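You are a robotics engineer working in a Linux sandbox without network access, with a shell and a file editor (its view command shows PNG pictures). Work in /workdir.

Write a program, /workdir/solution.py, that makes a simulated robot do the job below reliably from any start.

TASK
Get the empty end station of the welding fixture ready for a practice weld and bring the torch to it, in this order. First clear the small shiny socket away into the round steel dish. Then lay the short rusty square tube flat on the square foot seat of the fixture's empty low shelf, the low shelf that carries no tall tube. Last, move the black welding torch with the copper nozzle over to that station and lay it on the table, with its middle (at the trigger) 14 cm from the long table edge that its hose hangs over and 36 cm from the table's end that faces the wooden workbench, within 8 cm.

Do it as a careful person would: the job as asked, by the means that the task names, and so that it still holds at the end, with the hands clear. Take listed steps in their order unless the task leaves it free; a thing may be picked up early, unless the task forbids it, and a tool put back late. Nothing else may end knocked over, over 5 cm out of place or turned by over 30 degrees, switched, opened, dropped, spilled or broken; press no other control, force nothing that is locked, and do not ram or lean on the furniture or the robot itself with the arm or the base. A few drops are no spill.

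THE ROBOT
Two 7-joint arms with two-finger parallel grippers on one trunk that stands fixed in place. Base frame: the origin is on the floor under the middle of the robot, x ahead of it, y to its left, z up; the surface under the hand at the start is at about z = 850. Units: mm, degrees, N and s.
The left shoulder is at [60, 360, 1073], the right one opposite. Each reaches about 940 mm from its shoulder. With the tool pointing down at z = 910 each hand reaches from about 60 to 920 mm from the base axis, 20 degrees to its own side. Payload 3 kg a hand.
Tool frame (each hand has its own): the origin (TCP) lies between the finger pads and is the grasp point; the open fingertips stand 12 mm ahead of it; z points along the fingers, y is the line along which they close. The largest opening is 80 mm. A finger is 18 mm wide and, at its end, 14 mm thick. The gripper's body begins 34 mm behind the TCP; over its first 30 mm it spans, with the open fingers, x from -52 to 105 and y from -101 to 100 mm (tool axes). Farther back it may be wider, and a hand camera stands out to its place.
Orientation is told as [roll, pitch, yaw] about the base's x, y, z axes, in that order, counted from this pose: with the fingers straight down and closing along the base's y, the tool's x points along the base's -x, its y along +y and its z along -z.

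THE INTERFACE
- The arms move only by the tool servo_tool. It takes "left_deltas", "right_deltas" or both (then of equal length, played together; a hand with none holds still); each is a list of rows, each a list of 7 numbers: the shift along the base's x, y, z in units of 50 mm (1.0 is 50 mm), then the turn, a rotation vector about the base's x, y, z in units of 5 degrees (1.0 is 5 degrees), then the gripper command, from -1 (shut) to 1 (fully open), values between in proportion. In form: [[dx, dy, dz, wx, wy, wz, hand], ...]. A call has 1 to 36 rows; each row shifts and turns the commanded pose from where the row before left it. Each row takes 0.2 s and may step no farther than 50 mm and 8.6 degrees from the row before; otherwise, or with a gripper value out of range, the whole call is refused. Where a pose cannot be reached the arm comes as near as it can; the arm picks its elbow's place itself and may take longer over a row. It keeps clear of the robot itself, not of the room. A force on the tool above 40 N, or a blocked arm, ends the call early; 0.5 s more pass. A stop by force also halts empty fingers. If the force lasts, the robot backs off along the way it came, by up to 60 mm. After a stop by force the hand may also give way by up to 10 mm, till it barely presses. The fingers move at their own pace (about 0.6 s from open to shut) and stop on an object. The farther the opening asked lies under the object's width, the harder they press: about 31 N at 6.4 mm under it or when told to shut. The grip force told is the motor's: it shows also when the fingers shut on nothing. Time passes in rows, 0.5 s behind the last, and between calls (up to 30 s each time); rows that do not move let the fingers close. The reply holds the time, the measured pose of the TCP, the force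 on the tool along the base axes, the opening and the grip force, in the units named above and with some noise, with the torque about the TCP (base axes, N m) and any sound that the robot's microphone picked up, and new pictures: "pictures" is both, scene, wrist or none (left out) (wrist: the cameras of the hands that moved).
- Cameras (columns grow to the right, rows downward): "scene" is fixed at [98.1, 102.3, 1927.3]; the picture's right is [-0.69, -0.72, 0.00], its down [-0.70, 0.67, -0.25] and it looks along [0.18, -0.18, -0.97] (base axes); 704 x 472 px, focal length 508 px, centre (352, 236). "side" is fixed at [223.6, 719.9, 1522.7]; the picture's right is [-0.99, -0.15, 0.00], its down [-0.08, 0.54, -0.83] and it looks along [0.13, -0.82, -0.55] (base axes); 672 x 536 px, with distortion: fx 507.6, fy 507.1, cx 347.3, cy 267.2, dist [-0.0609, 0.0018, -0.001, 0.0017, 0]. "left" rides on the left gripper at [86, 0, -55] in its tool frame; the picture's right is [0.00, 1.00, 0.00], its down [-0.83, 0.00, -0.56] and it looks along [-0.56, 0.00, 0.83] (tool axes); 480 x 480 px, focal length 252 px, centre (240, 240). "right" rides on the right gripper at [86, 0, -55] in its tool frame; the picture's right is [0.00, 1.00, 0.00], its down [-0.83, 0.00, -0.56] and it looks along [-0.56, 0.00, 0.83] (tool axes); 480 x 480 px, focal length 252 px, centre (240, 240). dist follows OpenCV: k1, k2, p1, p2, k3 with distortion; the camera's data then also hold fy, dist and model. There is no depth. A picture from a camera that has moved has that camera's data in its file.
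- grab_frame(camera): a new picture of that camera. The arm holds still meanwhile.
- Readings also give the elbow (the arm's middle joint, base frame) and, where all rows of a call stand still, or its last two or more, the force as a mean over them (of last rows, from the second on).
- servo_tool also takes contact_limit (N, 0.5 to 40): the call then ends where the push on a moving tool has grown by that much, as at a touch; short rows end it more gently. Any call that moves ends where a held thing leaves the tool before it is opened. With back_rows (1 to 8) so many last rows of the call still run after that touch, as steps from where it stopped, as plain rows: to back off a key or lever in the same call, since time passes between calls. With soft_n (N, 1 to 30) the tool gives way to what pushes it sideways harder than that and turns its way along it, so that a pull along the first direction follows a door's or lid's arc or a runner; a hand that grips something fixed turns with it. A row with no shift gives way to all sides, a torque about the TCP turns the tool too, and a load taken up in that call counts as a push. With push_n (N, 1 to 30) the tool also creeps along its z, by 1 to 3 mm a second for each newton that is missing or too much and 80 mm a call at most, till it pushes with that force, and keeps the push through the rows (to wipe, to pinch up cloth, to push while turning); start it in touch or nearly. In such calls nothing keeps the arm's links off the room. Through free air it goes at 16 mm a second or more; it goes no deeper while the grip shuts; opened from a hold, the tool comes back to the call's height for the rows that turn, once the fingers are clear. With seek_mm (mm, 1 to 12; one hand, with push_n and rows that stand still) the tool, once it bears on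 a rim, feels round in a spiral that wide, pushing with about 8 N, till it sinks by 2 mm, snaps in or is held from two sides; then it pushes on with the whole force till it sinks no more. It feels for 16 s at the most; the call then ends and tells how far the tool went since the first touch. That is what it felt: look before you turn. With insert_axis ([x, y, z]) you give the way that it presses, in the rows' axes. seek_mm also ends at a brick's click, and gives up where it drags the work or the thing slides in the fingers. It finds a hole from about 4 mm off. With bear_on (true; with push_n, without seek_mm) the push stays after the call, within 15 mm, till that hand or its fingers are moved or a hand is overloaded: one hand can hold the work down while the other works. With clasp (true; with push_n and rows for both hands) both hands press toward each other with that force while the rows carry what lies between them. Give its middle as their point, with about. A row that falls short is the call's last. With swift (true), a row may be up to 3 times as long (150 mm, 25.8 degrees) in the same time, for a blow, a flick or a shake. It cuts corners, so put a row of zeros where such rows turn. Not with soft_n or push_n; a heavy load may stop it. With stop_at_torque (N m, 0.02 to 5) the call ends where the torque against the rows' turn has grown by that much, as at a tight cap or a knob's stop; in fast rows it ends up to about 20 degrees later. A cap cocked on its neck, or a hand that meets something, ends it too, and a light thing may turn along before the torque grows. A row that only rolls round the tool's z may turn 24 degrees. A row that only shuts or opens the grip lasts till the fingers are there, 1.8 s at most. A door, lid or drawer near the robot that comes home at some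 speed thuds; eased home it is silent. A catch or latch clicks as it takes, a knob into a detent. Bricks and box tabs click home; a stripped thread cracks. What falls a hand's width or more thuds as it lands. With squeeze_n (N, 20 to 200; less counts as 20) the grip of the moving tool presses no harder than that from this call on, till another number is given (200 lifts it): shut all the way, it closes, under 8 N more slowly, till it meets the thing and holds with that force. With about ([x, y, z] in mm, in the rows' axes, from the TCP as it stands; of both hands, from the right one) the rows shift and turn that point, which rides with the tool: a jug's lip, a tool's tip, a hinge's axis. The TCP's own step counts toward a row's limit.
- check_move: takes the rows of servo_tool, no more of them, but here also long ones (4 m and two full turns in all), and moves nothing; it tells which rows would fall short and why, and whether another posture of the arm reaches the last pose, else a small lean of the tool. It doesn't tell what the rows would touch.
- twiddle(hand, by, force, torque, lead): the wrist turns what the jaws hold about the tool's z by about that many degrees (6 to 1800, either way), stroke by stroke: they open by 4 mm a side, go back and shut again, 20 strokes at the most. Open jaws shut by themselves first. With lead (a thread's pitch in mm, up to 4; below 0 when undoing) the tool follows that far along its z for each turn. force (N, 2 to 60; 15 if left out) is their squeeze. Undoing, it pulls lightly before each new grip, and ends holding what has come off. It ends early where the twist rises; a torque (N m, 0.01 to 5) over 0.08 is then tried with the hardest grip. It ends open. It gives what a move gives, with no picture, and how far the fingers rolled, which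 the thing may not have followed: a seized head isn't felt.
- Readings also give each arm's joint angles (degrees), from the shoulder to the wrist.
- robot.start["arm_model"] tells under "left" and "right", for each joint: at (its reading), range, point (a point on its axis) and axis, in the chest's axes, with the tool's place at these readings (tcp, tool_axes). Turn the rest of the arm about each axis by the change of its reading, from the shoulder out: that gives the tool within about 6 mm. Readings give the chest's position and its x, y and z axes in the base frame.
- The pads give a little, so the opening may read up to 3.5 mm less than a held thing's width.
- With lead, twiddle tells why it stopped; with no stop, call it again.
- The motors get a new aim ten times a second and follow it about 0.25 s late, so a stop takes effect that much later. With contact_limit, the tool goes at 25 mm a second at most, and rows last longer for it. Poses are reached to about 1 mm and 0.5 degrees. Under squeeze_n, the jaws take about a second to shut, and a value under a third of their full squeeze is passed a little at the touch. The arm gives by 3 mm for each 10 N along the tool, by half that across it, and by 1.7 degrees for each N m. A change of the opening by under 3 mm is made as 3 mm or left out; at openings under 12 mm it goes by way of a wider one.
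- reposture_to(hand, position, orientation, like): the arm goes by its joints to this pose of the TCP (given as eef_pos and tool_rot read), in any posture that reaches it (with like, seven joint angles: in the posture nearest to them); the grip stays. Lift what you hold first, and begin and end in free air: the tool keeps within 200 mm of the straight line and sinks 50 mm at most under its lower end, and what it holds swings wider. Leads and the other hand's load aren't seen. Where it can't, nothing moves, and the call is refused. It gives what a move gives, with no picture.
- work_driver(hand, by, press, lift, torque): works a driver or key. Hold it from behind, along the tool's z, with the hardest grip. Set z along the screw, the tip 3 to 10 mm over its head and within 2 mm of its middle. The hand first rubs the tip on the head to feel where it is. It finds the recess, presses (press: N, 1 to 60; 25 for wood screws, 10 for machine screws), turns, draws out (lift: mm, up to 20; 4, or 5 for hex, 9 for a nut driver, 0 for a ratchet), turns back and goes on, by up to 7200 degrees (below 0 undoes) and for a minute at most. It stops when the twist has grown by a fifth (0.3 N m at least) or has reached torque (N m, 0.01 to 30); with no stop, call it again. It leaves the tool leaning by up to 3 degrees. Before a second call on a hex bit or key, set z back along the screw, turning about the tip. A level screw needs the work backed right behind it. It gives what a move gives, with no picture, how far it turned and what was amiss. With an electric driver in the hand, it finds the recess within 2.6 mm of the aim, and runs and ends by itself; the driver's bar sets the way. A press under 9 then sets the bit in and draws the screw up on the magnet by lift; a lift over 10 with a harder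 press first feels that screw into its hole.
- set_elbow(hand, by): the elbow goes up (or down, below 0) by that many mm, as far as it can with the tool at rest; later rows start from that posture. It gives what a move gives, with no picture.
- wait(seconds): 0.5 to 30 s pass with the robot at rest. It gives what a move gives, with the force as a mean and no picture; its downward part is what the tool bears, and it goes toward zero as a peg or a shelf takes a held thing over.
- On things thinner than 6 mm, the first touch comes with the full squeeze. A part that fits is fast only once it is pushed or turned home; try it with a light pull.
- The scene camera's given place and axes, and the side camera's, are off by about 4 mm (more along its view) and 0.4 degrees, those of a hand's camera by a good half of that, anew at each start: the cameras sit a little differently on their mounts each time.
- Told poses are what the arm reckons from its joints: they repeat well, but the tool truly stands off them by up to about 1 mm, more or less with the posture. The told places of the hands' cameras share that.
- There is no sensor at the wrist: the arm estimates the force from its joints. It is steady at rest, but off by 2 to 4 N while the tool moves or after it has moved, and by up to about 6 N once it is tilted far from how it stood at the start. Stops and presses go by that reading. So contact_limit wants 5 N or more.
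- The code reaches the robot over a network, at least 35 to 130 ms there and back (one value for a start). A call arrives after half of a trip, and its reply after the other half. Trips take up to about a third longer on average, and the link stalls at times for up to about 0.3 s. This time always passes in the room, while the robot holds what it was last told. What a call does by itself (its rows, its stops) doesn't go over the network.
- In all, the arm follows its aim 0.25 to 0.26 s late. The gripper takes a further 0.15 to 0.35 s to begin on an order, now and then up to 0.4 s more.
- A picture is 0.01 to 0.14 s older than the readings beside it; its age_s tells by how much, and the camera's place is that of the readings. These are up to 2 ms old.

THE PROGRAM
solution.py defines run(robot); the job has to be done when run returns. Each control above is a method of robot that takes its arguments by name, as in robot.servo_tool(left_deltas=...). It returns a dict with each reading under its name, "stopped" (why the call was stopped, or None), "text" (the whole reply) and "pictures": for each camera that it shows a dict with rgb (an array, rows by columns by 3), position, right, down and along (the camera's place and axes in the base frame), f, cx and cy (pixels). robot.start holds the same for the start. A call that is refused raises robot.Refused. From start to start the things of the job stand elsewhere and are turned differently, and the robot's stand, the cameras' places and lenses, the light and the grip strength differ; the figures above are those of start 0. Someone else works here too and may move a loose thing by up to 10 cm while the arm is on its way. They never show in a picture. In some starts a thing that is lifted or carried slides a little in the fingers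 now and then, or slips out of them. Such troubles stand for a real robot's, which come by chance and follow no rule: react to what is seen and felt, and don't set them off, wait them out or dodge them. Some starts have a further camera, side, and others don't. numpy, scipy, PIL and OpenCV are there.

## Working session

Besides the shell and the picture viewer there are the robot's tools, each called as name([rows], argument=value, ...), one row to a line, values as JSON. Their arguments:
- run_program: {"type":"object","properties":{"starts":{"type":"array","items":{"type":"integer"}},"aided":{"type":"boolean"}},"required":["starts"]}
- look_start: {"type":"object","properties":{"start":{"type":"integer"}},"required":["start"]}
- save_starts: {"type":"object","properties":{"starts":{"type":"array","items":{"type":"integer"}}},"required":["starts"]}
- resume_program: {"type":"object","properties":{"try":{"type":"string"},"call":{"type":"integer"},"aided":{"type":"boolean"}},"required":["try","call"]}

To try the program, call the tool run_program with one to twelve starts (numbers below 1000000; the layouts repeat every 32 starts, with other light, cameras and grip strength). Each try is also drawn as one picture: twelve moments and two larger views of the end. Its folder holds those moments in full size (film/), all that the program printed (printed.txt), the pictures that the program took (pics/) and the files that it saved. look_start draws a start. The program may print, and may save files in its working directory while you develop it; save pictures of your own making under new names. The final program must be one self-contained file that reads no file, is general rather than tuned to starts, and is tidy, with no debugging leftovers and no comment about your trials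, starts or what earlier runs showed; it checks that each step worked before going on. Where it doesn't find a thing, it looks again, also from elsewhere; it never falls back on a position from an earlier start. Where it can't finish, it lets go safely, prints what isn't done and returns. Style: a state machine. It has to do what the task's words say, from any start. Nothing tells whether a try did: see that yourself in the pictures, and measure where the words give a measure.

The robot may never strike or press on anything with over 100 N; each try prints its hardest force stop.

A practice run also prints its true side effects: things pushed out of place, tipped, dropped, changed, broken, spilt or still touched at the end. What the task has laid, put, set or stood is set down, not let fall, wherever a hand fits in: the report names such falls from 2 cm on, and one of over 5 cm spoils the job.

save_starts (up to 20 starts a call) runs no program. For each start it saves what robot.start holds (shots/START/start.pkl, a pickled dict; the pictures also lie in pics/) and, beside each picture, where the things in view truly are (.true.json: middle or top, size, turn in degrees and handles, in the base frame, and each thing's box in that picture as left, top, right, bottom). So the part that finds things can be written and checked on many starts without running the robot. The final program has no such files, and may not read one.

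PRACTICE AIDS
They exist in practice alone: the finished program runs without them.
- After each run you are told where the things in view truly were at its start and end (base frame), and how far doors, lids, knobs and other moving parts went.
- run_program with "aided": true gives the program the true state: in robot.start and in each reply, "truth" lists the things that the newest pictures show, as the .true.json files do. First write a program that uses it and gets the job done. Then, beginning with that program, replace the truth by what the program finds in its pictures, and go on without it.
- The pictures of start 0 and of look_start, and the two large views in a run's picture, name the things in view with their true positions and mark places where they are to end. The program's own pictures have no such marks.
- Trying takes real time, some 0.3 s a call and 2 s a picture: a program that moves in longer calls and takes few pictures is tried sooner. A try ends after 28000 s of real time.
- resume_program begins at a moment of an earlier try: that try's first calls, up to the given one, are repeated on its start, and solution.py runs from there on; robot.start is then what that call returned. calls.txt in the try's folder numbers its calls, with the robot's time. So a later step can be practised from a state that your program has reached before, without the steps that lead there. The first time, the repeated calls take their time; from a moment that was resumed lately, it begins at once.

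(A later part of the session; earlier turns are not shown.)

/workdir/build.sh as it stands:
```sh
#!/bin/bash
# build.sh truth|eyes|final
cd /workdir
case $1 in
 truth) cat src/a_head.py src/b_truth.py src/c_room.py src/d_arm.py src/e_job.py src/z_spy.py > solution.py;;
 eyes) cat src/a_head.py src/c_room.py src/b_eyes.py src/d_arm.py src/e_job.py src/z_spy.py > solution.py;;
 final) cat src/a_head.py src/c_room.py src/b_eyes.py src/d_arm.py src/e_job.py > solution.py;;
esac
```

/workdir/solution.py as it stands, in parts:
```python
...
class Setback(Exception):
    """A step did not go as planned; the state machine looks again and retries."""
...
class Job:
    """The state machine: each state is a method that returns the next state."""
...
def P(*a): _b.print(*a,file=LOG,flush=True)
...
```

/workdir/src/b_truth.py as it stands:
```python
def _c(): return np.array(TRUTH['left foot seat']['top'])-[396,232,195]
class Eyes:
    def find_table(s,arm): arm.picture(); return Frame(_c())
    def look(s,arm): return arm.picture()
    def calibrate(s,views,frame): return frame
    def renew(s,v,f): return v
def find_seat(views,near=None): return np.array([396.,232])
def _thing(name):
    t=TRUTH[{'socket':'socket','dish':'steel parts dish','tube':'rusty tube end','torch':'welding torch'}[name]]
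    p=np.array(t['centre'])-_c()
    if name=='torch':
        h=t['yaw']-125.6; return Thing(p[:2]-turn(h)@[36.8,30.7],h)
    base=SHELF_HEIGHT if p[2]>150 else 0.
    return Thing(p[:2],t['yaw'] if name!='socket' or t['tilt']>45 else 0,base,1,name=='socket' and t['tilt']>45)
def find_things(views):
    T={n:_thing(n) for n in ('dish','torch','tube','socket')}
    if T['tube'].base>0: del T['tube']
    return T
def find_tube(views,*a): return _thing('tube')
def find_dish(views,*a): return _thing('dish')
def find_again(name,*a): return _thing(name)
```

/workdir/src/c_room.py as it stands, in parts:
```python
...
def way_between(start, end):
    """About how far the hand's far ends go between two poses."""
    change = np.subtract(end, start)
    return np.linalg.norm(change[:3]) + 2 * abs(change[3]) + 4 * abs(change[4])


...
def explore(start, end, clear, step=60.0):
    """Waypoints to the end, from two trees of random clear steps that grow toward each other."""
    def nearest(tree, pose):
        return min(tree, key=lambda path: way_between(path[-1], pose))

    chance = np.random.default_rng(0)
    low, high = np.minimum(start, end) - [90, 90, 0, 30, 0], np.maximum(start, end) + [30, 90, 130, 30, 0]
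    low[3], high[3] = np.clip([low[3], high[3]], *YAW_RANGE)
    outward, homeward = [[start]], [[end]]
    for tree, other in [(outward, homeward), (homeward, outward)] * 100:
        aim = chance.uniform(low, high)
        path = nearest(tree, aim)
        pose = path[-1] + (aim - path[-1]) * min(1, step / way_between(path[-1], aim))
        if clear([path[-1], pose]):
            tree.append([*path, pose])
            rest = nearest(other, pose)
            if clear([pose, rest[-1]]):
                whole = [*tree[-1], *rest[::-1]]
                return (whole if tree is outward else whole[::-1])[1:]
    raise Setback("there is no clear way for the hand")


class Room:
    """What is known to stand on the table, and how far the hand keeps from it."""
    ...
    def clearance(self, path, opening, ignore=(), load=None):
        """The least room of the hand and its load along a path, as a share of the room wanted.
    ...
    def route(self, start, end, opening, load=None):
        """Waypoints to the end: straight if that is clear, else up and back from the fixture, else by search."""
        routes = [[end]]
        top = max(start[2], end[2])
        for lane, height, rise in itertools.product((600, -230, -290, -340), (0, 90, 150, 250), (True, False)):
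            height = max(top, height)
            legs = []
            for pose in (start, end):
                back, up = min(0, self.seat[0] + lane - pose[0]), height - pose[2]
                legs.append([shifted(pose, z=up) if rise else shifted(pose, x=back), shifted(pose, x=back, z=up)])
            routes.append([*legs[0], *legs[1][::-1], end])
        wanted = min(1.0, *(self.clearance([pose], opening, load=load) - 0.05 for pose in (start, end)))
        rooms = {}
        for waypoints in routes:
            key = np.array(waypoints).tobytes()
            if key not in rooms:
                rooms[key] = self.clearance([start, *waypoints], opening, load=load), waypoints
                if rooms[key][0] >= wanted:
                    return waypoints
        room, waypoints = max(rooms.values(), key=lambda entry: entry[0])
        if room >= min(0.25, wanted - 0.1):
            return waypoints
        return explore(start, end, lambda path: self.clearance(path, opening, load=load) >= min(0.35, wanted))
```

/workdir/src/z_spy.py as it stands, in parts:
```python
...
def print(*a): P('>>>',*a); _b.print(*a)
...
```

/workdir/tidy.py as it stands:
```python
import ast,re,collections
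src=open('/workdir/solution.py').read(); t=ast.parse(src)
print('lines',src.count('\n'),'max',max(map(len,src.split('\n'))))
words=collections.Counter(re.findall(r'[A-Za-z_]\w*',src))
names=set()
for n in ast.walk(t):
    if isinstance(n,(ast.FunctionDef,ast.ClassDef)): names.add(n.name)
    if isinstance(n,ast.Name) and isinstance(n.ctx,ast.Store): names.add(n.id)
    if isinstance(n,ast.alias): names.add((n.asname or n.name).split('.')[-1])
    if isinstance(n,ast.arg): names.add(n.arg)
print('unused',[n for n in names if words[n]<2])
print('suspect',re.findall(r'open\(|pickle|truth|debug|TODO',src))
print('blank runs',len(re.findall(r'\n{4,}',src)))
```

resume_program(try="021_start31818", call=72, aided=true)

```text
start 31818: the program ran to its end; ended at 398 s after 172 calls; force stops 0; side effects: none; picture: runs/026_start31818/film.png
truly, at the start (base frame, mm): socket middle [484.0, -237.0, 864.0], turned 130.0 degrees; steel parts dish middle [341.0, -228.0, 871.0], turned -94.0 degrees; rusty tube end middle [408.0, -90.0, 863.0], turned -115.0 degrees; left foot seat top [646.0, -118.0, 1045.0], turned 90.0 degrees; welding torch middle [350.0, 130.0, 868.0], turned 77.0 degrees; welding table rear corner top [385.0, -140.0, 850.0], turned 90.0 degrees; middle clamp bar middle [686.0, 162.0, 1182.0], turned to 0.0 degrees (shut -1.0, open 82.0); welding fixture middle [663.0, 152.0, 1156.0], turned 90.0 degrees; left clamp lever middle [671.0, -296.0, 1381.0], turned to -0.0 degrees (shut 0.0, open 58.0); middle clamp lever middle [822.0, 162.0, 1168.0], turned to -0.0 degrees (shut 0.0, open 58.0); mitred upright middle [646.0, 419.0, 1299.0], turned -90.0 degrees; foot plate middle [641.0, 426.0, 1048.0], turned 90.0 degrees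; knurled table bolt middle [625.0, 275.0, 862.0], turned 90.0 degrees; gas nozzle middle [484.0, 8.0, 872.0], turned 77.0 degrees; knurled table bolt middle [625.0, -25.0, 862.0], turned 90.0 degrees; torch trigger middle [321.0, 154.0, 867.0], slid to -0.0 (shut 0.0, open 5.0)
truly, at the end (base frame, mm): socket middle [358.0, -220.0, 872.0], turned 119.0 degrees; steel parts dish middle [341.0, -228.0, 871.0], turned -94.0 degrees; rusty tube end middle [647.0, -117.0, 1058.0], turned 0.0 degrees; left foot seat top [646.0, -118.0, 1045.0], turned 90.0 degrees; welding torch middle [388.0, 5.0, 868.0], turned 73.0 degrees; welding table rear corner top [385.0, -140.0, 850.0], turned 90.0 degrees; torch trigger middle [360.0, 31.0, 868.0], slid to -0.0 (shut 0.0, open 5.0); gas nozzle middle [514.0, -125.0, 868.0], turned 73.0 degrees; knurled table bolt middle [625.0, -25.0, 862.0], turned 90.0 degrees; welding fixture middle [663.0, 152.0, 1156.0], turned 90.0 degrees; mitred upright middle [646.0, 419.0, 1299.0], turned -90.0 degrees; middle clamp bar middle [686.0, 162.0, 1182.0], turned to -0.0 degrees (shut -1.0, open 82.0); knurled table bolt middle [725.0, -75.0, 862.0], turned 90.0 degrees; foot plate middle [641.0, 426.0, 1048.0], turned 90.0 degrees; left clamp lever middle [671.0, -296.0, 1381.0], turned to 0.0 degrees (shut 0.0, open 58.0)
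truly, parts that move: middle clamp bar turns from -1 (shut) to 82 (open) degrees: 0 at the start, 0 to 0 on the way, -0 at the end; left clamp lever turns from 0 (shut) to 58 (open) degrees: -0 at the start, -0 to -0 on the way, 0 at the end; middle clamp lever turns from 0 (shut) to 58 (open) degrees: -0 at the start, -0 to -0 on the way, -0 at the end; torch trigger slides from 0 (shut) to 5 (open) mm: -0 at the start, -0 to -0 on the way, -0 at the end
Done.
```

```bash
cd /workdir && sed -n '/STATE pick_socket/,/STATE survey/p' runs/026_start31818/log.txt | cut -c1-150; grep -n "STATE place_torch" -A12 runs/026_start31818/log.txt | cut -c1-200
```

```text
STATE pick_socket
   39 163.1 r [214.7, 110.9, 220.6] [-0.1, 11.0, 0.0] w 56.1 F [-0.1, 0.0, -0.5] q [2, -16, 12, 133, 6, 73, 12]  
   40 165.3 r [56.1, 110.9, 220.5] [-0.1, 11.0, 0.0] w 56.1 F [1.5, -0.1, 0.2] q [7, -46, 14, 156, 13, 80, 13]  
   41 167.5 r [56.4, 116.3, 220.3] [-0.1, 14.2, -30.1] w 56.1 F [1.3, -0.1, -0.3] q [1, -47, 16, 156, 21, 81, 36]  
   42 169.7 r [56.6, 116.6, 65.4] [0.4, 14.1, -29.9] w 56.1 F [0.7, -0.8, 1.7] q [3, -29, 22, 170, 29, 50, 30]  
   43 171.6 r [195.7, 116.4, 64.6] [-0.2, 14.0, -30.0] w 56.1 F [-0.5, -0.6, 0.5] q [-6, -4, 21, 147, 15, 48, 34]  
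   pic 16
   45 173.1 r [211.2, 142.9, 64.4] [-0.2, 13.9, -30.0] w 56.1 F [-0.1, -0.9, 1.2] q [-4, 0, 22, 143, 14, 47, 37]  
   pic 17
     find_lying_socket 2 ([205.3, 130.2], 160.0, 0.0, '0.34')
   48 175.3 r [206.7, 130.9, 57.4] [0.4, -0.2, -20.2] w 56.1 F [1.9, 0.1, 0.2] q [-4, -5, 24, 152, 4, 32, 37]  
   pic 18
     find_lying_socket 1 ([205.3, 128.0], 155.0, 0.0, '0.43')
   50 177.1 r [206.7, 130.9, 57.5] [0.4, -0.1, -20.2] w 45.9 F [1.7, 0.1, 0.4] q [-4, -5, 24, 152, 4, 32, 37]  
   51 181.8 r [206.6, 131.0, 15.6] [-0.1, -0.2, -19.7] w 45.9 F [1.1, -0.1, 2.3] q [-4, 3, 24, 153, -3, 25, 41]  
      truth so [203.0, 132.0, 9.0] 69.0 90
   52 183.6 r [206.5, 131.0, 15.7] [-0.1, -0.2, -19.7] w 18.3 F [1.2, -0.1, 2.4] q [-4, 2, 24, 153, -3, 25, 41]  
      truth so [202.0, 132.0, 50.0] 68.0 90
   53 185.4 r [205.6, 130.8, 56.9] [0.0, -0.2, -20.1] w 18.3 F [0.6, 0.0, -1.4] q [-4, -5, 24, 152, 4, 32, 37]  
   cpu 0.6 {'dish': ([91.8, 121.7], 0.0, 0, 0.42, False), 'torch': ([52.8, 488.9], -48.8, 0, 0.92, False), 'tube': ([157.4, 259.7], 64.0, 0, 0.53, Fal
STATE place_socket
      truth so [202.0, 132.0, 78.0] 68.0 90
   55 187.1 r [206.0, 130.8, 84.7] [0.0, -0.2, -20.1] w 18.3 F [1.2, 0.4, -2.4] q [-3, -9, 23, 152, 6, 37, 36]  
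      truth so [108.0, 129.0, 77.0] 120.0 89
   56 190.1 r [112.1, 130.9, 84.5] [0.1, 0.5, 29.7] w 18.3 F [2.4, 0.3, -0.2] q [10, -25, 18, 166, 12, 39, -13]  
   pic 19
     find_dish 1 ([88.2, 122.9], 0.0, 0.0, '0.34')
      truth so [109.0, 129.0, 49.0] 118.0 90
   58 191.8 r [112.0, 131.3, 56.2] [-0.3, -0.5, 30.1] w 18.3 F [0.0, -0.3, 0.6] q [10, -20, 19, 168, 12, 31, -13]  
      truth so [108.0, 130.0, 23.0] 119.0 90
   59 195.3 r [111.9, 131.9, 29.7] [0.1, -0.1, 30.1] w 18.3 F [1.3, -0.7, 1.4] q [9, -14, 19, 168, 11, 25, -12] stopped in row 15 (right hand): the fo
   60 197.1 r [111.9, 131.9, 29.6] [0.1, -0.1, 30.1] w 42.2 F [1.1, -0.8, 1.2] q [9, -14, 19, 168, 11, 25, -12]  
   61 198.7 r [111.9, 131.5, 72.4] [-0.3, 0.2, 30.1] w 42.2 F [0.1, 0.3, -2.3] q [10, -23, 18, 167, 11, 36, -13]  
   cpu 0.5 {'dish': ([88.2, 122.9], 0.0, 0, 0.34, False), 'torch': ([52.8, 488.9], -48.8, 0, 0.92, False), 'tube': ([157.4, 259.7], 64.0, 0, 0.53, Fal
STATE survey
205:STATE place_torch
206-      truth to [139.0, 355.0, 59.0] 74.0 90
207-   142 337.2 r [62.3, 407.1, 60.0] [-0.3, 0.2, 128.0] w 32.2 F [0.4, 3.0, -10.5] q [48, 5, 11, 140, -2, 35, -68]  
208-      truth to [139.0, 355.0, 42.0] 74.0 90
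209-   143 338.6 r [61.6, 406.7, 44.2] [0.0, -0.2, 127.9] w 32.2 F [1.2, 0.0, -8.7] q [48, 7, 11, 140, -2, 33, -68]  
210-      truth to [138.0, 355.0, 17.0] 73.0 91
211-   144 341.9 r [61.7, 407.0, 21.4] [0.2, 0.2, 127.9] w 32.2 F [1.4, 0.3, -9.4] q [48, 10, 11, 140, -4, 30, -66] stopped in row 14 (right hand): the force on the tool changed by as much as was aske
212-   145 343.4 r [61.9, 407.5, 21.3] [-0.1, 0.2, 128.1] w 32.2 F [0.2, -1.0, -8.1] q [48, 10, 11, 140, -4, 30, -66] stopped in row 3 (right hand): the force on the tool changed by as much as was ask
213-   146 345.2 r [61.6, 406.7, 21.3] [-0.1, 0.2, 128.1] w 60.1 F [0.4, -0.7, -0.6] q [48, 10, 11, 140, -4, 30, -66]  
214-   147 346.8 r [62.2, 407.2, 60.5] [0.1, -0.3, 128.1] w 60.1 F [-0.8, -0.9, -2.5] q [47, 5, 12, 140, -1, 36, -68]  
215-   cpu 1.0 {'dish': ([92.0, 121.9], 0.0, 0, 0.43, False), 'tube': ([397.1, 232.6], 0.0, 195, 0.44, False), 'socket': ([108.0, 129.3], 30.0, 14, 0.25, True)}
216-STATE survey
217-   148 349.2 r [94.0, 330.1, 222.2] [-0.3, 9.9, 128.0] w 60.1 F [-0.3, 0.0, -0.9] q [43, -17, 10, 136, -8, 63, -72]  
```

```bash
cd /workdir && python - <<'EOF'
s=open('src/c_room.py').read()
s=s.replace('''from two trees of random clear steps that grow toward each other."""''','''from two trees of random clear steps that grow toward each other; or None."""''')
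s=s.replace('''                return (whole if tree is outward else whole[::-1])[1:]
    raise Setback("there is no clear way for the hand")
''','''                return (whole if tree is outward else whole[::-1])[1:]
    return None
''')
s=s.replace('''        return explore(start, end, lambda path: self.clearance(path, opening, load=load) >= min(0.35, wanted))
''','''        for least in sorted({min(0.8, wanted), min(0.35, wanted)}, reverse=True):
            waypoints = explore(start, end, lambda path: self.clearance(path, opening, load=load) >= least)
            if waypoints:
                return waypoints
        raise Setback("there is no clear way for the hand")
''')
open('src/c_room.py','w').write(s)
EOF
cat > odd7.py <<'EOF'
# dev: force the random search on long carries, and three setbacks on the first carry of each thing
_route=Room.route
def _r(self,start,end,opening,load=None):
    if TAG[0] in('place_socket','place_tube','pick_socket','put_back') and way_between(start,end)>100:
        wanted=min(1.0,*(self.clearance([p],opening,load=load)-0.05 for p in(start,end)))
        w=explore(start,end,lambda path:self.clearance(path,opening,load=load)>=min(0.35,wanted))
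        P('   explored',w and len(w))
        if w: return w
    return _route(self,start,end,opening,load)
Room.route=_r
_C=Counter(); _carry=Job.carry
def _c(self,end,speed=150.0):
    if TAG[0].startswith('place') and _C[self.held]<3:
        _C[self.held]+=1; raise Setback('forced')
    _carry(self,end,speed)
Job.carry=_c
EOF
./build.sh eyes; cat odd7.py >> solution.py; cat /tmp/tk.out
```

```text
(no output)
```

run_program(starts=[106,99,108], aided=true)

```text
start 106: the program ran to its end; ended at 486 s after 301 calls; force stops 0; side effects: none; picture: runs/027_start106/film.png
truly, at the start (base frame, mm): socket middle [484.0, -237.0, 864.0], turned 130.0 degrees; steel parts dish middle [341.0, -228.0, 871.0], turned -94.0 degrees; rusty tube end middle [408.0, -90.0, 863.0], turned -115.0 degrees; left foot seat top [646.0, -118.0, 1045.0], turned 90.0 degrees; welding torch middle [350.0, 130.0, 868.0], turned 77.0 degrees; welding table rear corner top [385.0, -140.0, 850.0], turned 90.0 degrees; middle clamp bar middle [686.0, 162.0, 1182.0], turned to 0.0 degrees (shut -1.0, open 82.0); welding fixture middle [663.0, 152.0, 1156.0], turned 90.0 degrees; mitred upright middle [646.0, 419.0, 1299.0], turned -90.0 degrees; middle clamp lever middle [822.0, 162.0, 1168.0], turned to -0.0 degrees (shut 0.0, open 58.0)
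truly, at the end (base frame, mm): socket middle [358.0, -221.0, 878.0], turned 151.0 degrees; steel parts dish middle [341.0, -228.0, 871.0], turned -94.0 degrees; rusty tube end middle [647.0, -117.0, 1058.0], turned 0.0 degrees; left foot seat top [646.0, -118.0, 1045.0], turned 90.0 degrees; welding torch middle [389.0, 6.0, 868.0], turned 74.0 degrees; welding table rear corner top [385.0, -140.0, 850.0], turned 90.0 degrees; torch trigger middle [362.0, 32.0, 868.0], slid to -0.0 (shut 0.0, open 5.0); gas nozzle middle [516.0, -123.0, 868.0], turned 74.0 degrees; knurled table bolt middle [625.0, -25.0, 862.0], turned 90.0 degrees; welding fixture middle [663.0, 152.0, 1156.0], turned 90.0 degrees; mitred upright middle [646.0, 419.0, 1299.0], turned -90.0 degrees; middle clamp bar middle [686.0, 162.0, 1182.0], turned to -0.0 degrees (shut -1.0, open 82.0); knurled table bolt middle [725.0, -75.0, 862.0], turned 90.0 degrees; foot plate middle [641.0, 426.0, 1048.0], turned 90.0 degrees
truly, parts that move: middle clamp bar turns from -1 (shut) to 82 (open) degrees: 0 at the start, 0 to 0 on the way, -0 at the end; middle clamp lever turns from 0 (shut) to 58 (open) degrees: -0 at the start, -0 to -0 on the way, -0 at the end; torch trigger slides from 0 (shut) to 5 (open) mm: -0 at the start, -0 to -0 on the way, -0 at the end
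place_socket: forced
place_socket: forced
place_socket: forced
place_tube: forced
place_tube: forced
place_tube: forced
place_torch: forced
place_torch: forced
place_torch: forced
Done.

start 99: the program ran to its end; ended at 470 s after 298 calls; force stops 0; side effects: none; picture: runs/027_start99/film.png
truly, at the start (base frame, mm): socket middle [513.0, 36.0, 864.0], turned 28.0 degrees; steel parts dish middle [448.0, -240.0, 871.0], turned 4.0 degrees; rusty tube end middle [329.0, -75.0, 863.0], turned 158.0 degrees; left foot seat top [696.0, -68.0, 1045.0], turned 90.0 degrees; welding torch middle [413.0, 204.0, 868.0], turned 90.0 degrees; welding table rear corner top [435.0, -90.0, 850.0], turned 90.0 degrees; middle clamp bar middle [736.0, 212.0, 1182.0], turned to 0.0 degrees (shut -1.0, open 82.0); mitred upright middle [696.0, 469.0, 1299.0], turned -90.0 degrees; left clamp lever middle [721.0, -246.0, 1381.0], turned to -0.0 degrees (shut 0.0, open 58.0); welding fixture middle [713.0, 202.0, 1156.0], turned 90.0 degrees; left clamp bar middle [737.0, -112.0, 1381.0], turned to 0.0 degrees (shut -1.0, open 82.0); foot plate middle [691.0, 476.0, 1048.0], turned 90.0 degrees; middle clamp lever middle [872.0, 212.0, 1168.0], turned to -0.0 degrees (shut 0.0, open 58.0); knurled table bolt middle [675.0, 325.0, 862.0], turned 90.0 degrees; gas nozzle middle [571.0, 115.0, 872.0], turned 90.0 degrees; knurled table bolt middle [775.0, 375.0, 862.0], turned 90.0 degrees
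truly, at the end (base frame, mm): socket middle [448.0, -241.0, 878.0], turned 45.0 degrees; steel parts dish middle [448.0, -240.0, 871.0], turned 4.0 degrees; rusty tube end middle [696.0, -67.0, 1058.0], turned -180.0 degrees; left foot seat top [696.0, -68.0, 1045.0], turned 90.0 degrees; welding torch middle [439.0, 55.0, 868.0], turned 74.0 degrees; welding table rear corner top [435.0, -90.0, 850.0], turned 90.0 degrees; torch trigger middle [412.0, 81.0, 868.0], slid to -0.0 (shut 0.0, open 5.0); gas nozzle middle [566.0, -75.0, 868.0], turned 74.0 degrees; knurled table bolt middle [675.0, 25.0, 862.0], turned 90.0 degrees; welding fixture middle [713.0, 202.0, 1156.0], turned 90.0 degrees; middle clamp bar middle [736.0, 212.0, 1182.0], turned to -0.0 degrees (shut -1.0, open 82.0); mitred upright middle [696.0, 469.0, 1299.0], turned -90.0 degrees; left clamp bar middle [737.0, -112.0, 1381.0], turned to -0.0 degrees (shut -1.0, open 82.0); knurled table bolt middle [775.0, -25.0, 862.0], turned 90.0 degrees; left clamp lever middle [721.0, -246.0, 1381.0], turned to 0.0 degrees (shut 0.0, open 58.0)
truly, parts that move: middle clamp bar turns from -1 (shut) to 82 (open) degrees: 0 at the start, 0 to 0 on the way, -0 at the end; left clamp lever turns from 0 (shut) to 58 (open) degrees: -0 at the start, -0 to -0 on the way, 0 at the end; left clamp bar turns from -1 (shut) to 82 (open) degrees: 0 at the start, 0 to 0 on the way, -0 at the end; middle clamp lever turns from 0 (shut) to 58 (open) degrees: -0 at the start, -0 to -0 on the way, -0 at the end; torch trigger slides from 0 (shut) to 5 (open) mm: -0 at the start, -0 to -0 on the way, -0 at the end
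place_socket: forced
place_socket: forced
place_socket: forced
place_tube: forced
place_tube: forced
place_tube: forced
place_torch: forced
place_torch: forced
place_torch: forced
Done.

start 108: the program ran to its end; ended at 599 s after 389 calls; force stops 0; side effects: none; picture: runs/027_start108/film.png
truly, at the start (base frame, mm): socket middle [557.0, -22.0, 864.0], turned -148.0 degrees; steel parts dish middle [450.0, -261.0, 871.0], turned 128.0 degrees; rusty tube end middle [405.0, -105.0, 863.0], turned 96.0 degrees; left foot seat top [746.0, -118.0, 1045.0], turned 90.0 degrees; welding torch middle [463.0, 154.0, 868.0], turned 90.0 degrees; welding table rear corner top [485.0, -140.0, 850.0], turned 90.0 degrees; left push clamp lever middle [779.0, -186.0, 1336.0], turned to 98.0 degrees (shut 0.0, open 98.0); left clamp bar middle [787.0, -162.0, 1381.0], turned to 0.0 degrees (shut -1.0, open 82.0); middle clamp bar middle [786.0, 162.0, 1182.0], turned to 0.0 degrees (shut -1.0, open 82.0); welding fixture middle [763.0, 152.0, 1156.0], turned 90.0 degrees; mitred upright middle [746.0, 419.0, 1299.0], turned -90.0 degrees; middle clamp lever middle [922.0, 162.0, 1168.0], turned to -0.0 degrees (shut 0.0, open 58.0); torch trigger middle [430.0, 171.0, 867.0], slid to -0.0 (shut 0.0, open 5.0); gas nozzle middle [621.0, 65.0, 872.0], turned 90.0 degrees; foot plate middle [741.0, 426.0, 1048.0], turned 90.0 degrees
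truly, at the end (base frame, mm): socket middle [450.0, -261.0, 878.0], turned -120.0 degrees; steel parts dish middle [450.0, -261.0, 871.0], turned 128.0 degrees; rusty tube end middle [745.0, -118.0, 1058.0], turned 0.0 degrees; left foot seat top [746.0, -118.0, 1045.0], turned 90.0 degrees; welding torch middle [489.0, 6.0, 868.0], turned 73.0 degrees; welding table rear corner top [485.0, -140.0, 850.0], turned 90.0 degrees; torch trigger middle [462.0, 32.0, 868.0], slid to -0.0 (shut 0.0, open 5.0); gas nozzle middle [615.0, -124.0, 868.0], turned 73.0 degrees; knurled table bolt middle [725.0, -25.0, 862.0], turned 90.0 degrees; welding fixture middle [763.0, 152.0, 1156.0], turned 90.0 degrees; left push clamp lever middle [779.0, -186.0, 1336.0], turned to 98.0 degrees (shut 0.0, open 98.0); middle clamp bar middle [786.0, 162.0, 1182.0], turned to -0.0 degrees (shut -1.0, open 82.0); left clamp bar middle [787.0, -162.0, 1381.0], turned to -0.0 degrees (shut -1.0, open 82.0); knurled table bolt middle [825.0, -75.0, 862.0], turned 90.0 degrees
truly, parts that move: left push clamp lever turns from 0 (shut) to 98 (open) degrees: 98 at the start, 98 to 98 on the way, 98 at the end; left clamp bar turns from -1 (shut) to 82 (open) degrees: 0 at the start, 0 to 0 on the way, -0 at the end; middle clamp bar turns from -1 (shut) to 82 (open) degrees: 0 at the start, 0 to 0 on the way, -0 at the end; middle clamp lever turns from 0 (shut) to 58 (open) degrees: -0 at the start, -0 to -0 on the way, -0 at the end; torch trigger slides from 0 (shut) to 5 (open) mm: -0 at the start, -0 to -0 on the way, -0 at the end
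pick_socket: the move was stopped (stopped in row 6 (right hand): the held thing left the tool; the commanded pose is now the measured one)
place_socket: forced
place_socket: forced
place_socket: forced
pick_socket: the socket does not show where it was seen
pick_socket: the move was stopped (stopped in row 5 (right hand): the held thing left the tool; the commanded pose is now the measured one)
place_tube: forced
recover: the move was stopped (stopped in row 2 (right hand): the held thing left the tool; the commanded pose is now the measured one)
place_tube: forced
place_tube: forced
place_torch: forced
place_torch: forced
place_torch: forced
Done.
```

```bash
cd /workdir && cat /tmp/tk.out; python - <<'EOF'
import glob,re
for f in sorted(glob.glob('runs/*/log.txt')):
    L=open(f).read().split('\n'); st=''; t0=0
    for i,l in enumerate(L):
        if l.startswith('STATE'): st=l[6:]
        m=re.match(r'\s+\d+ ([\d.]+) r (\[.*?\]) .* w ([\d.]+)',l)
        if m and st.startswith('pick'): 
            if float(m[3])>38: t0=float(m[1])
        if m and 'left the tool' in l:
            k={'socket':'so','tube':'tu','torch':'to'}.get(st.split('_')[-1],'tu')
            nxt=[x.split(k,1)[1] for x in L[i:i+40] if 'truth '+k in x]
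            if k!='so': print(f[5:8]+f[14:-8],st,round(float(m[1])-t0,1),m[2],nxt[-1:] )
EOF
```

```text
('socket', False, 'ok', False) 348
('socket', False, 'ok', True) 5
('socket', True, 'ok', False) 799
('socket', True, 'ok', True) 46
('socket', True, 'pick FAIL', False) 2
('tube', False, 'ok', False) 558
('tube', False, 'pick FAIL', False) 1
('tube', False, 'shifted', False) 41
(924, 'socket', True, 'pick FAIL', False, [297.0, 219.0], 134, [74.0, 115.0], 3.6)
(2258, 'tube', False, 'pick FAIL', False, [102.0, 393.0], -234, [85.0, 127.0], 1.4)
(2355, 'socket', True, 'pick FAIL', False, [162.0, 415.0], 89, [170.0, 128.0], 2.4)
cpu [0.2   2.2   7.201 9.9  ]
00744 place_tube 4.9 [404.7, -105.0, 967.7] [' [408.0, -107.0, 1088.0] 96.0 0']
00744 place_tube 18.4 [736.3, -118.2, 1093.7] []
00747 place_tube 7.5 [406.4, 11.5, 1011.4] [' [415.0, 18.0, 863.0] -110.0 0']
00747 pick_tube 3.6 [407.9, 22.3, 910.9] [' [415.0, 18.0, 906.0] -110.0 0']
00763 pick_tube 3.3 [378.0, -67.2, 909.5] [' [377.0, -67.0, 905.0] 39.0 0']
01183 place_tube 7.1 [106.1, 263.4, 61.0] []
012102 place_tube 9.6 [135.9, 293.0, 207.3] [' [144.0, 284.0, 13.0] -28.0 0']
012103 pick_tube 3.7 [128.5, 300.1, 60.3] []
012103 pick_tube 3.5 [126.5, 300.3, 58.4] []
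012103 place_tube 8.8 [136.0, 233.4, 120.6] [' [140.0, 235.0, 13.0] 17.0 0']
012108 place_tube 15.9 [106.5, 232.9, 249.8] [' [131.0, 323.0, 13.0] -3.0 90']
012108 place_tube 10.2 [228.6, 232.7, 250.2] []
014104 place_tube 7.3 [166.9, 232.8, 164.5] []
015104 pick_tube 3.5 [170.5, 321.9, 60.2] []
019103 survey 99.3 [192.8, 124.5, 250.1] []
027108 recover 5.0 [55.0, 244.3, 67.6] []
```

```bash
cd /workdir && ./build.sh final && python tidy.py && md5sum solution.py && cp solution.py final_v4.py && sed -n '/def route(self, start, end, opening/,/no clear way/p' solution.py
```

```text
lines 1323 max 120
unused []
suspect []
blank runs 0
7bfdb4445eb230950ae823cf6ca01d5f  solution.py
    def route(self, start, end, opening, load=None):
        """Waypoints to the end: straight if that is clear, else up and back from the fixture, else by search."""
        routes = [[end]]
        top = max(start[2], end[2])
        for lane, height, rise in itertools.product((600, -230, -290, -340), (0, 90, 150, 250), (True, False)):
            height = max(top, height)
            legs = []
            for pose in (start, end):
                back, up = min(0, self.seat[0] + lane - pose[0]), height - pose[2]
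                legs.append([shifted(pose, z=up) if rise else shifted(pose, x=back), shifted(pose, x=back, z=up)])
            routes.append([*legs[0], *legs[1][::-1], end])
        wanted = min(1.0, *(self.clearance([pose], opening, load=load) - 0.05 for pose in (start, end)))
        rooms = {}
        for waypoints in routes:
            key = np.array(waypoints).tobytes()
            if key not in rooms:
                rooms[key] = self.clearance([start, *waypoints], opening, load=load), waypoints
                if rooms[key][0] >= wanted:
                    return waypoints
        room, waypoints = max(rooms.values(), key=lambda entry: entry[0])
        if room >= min(0.25, wanted - 0.1):
            return waypoints
        for least in sorted({min(0.8, wanted), min(0.35, wanted)}, reverse=True):
            waypoints = explore(start, end, lambda path: self.clearance(path, opening, load=load) >= least)
            if waypoints:
                return waypoints
        raise Setback("there is no clear way for the hand")
```

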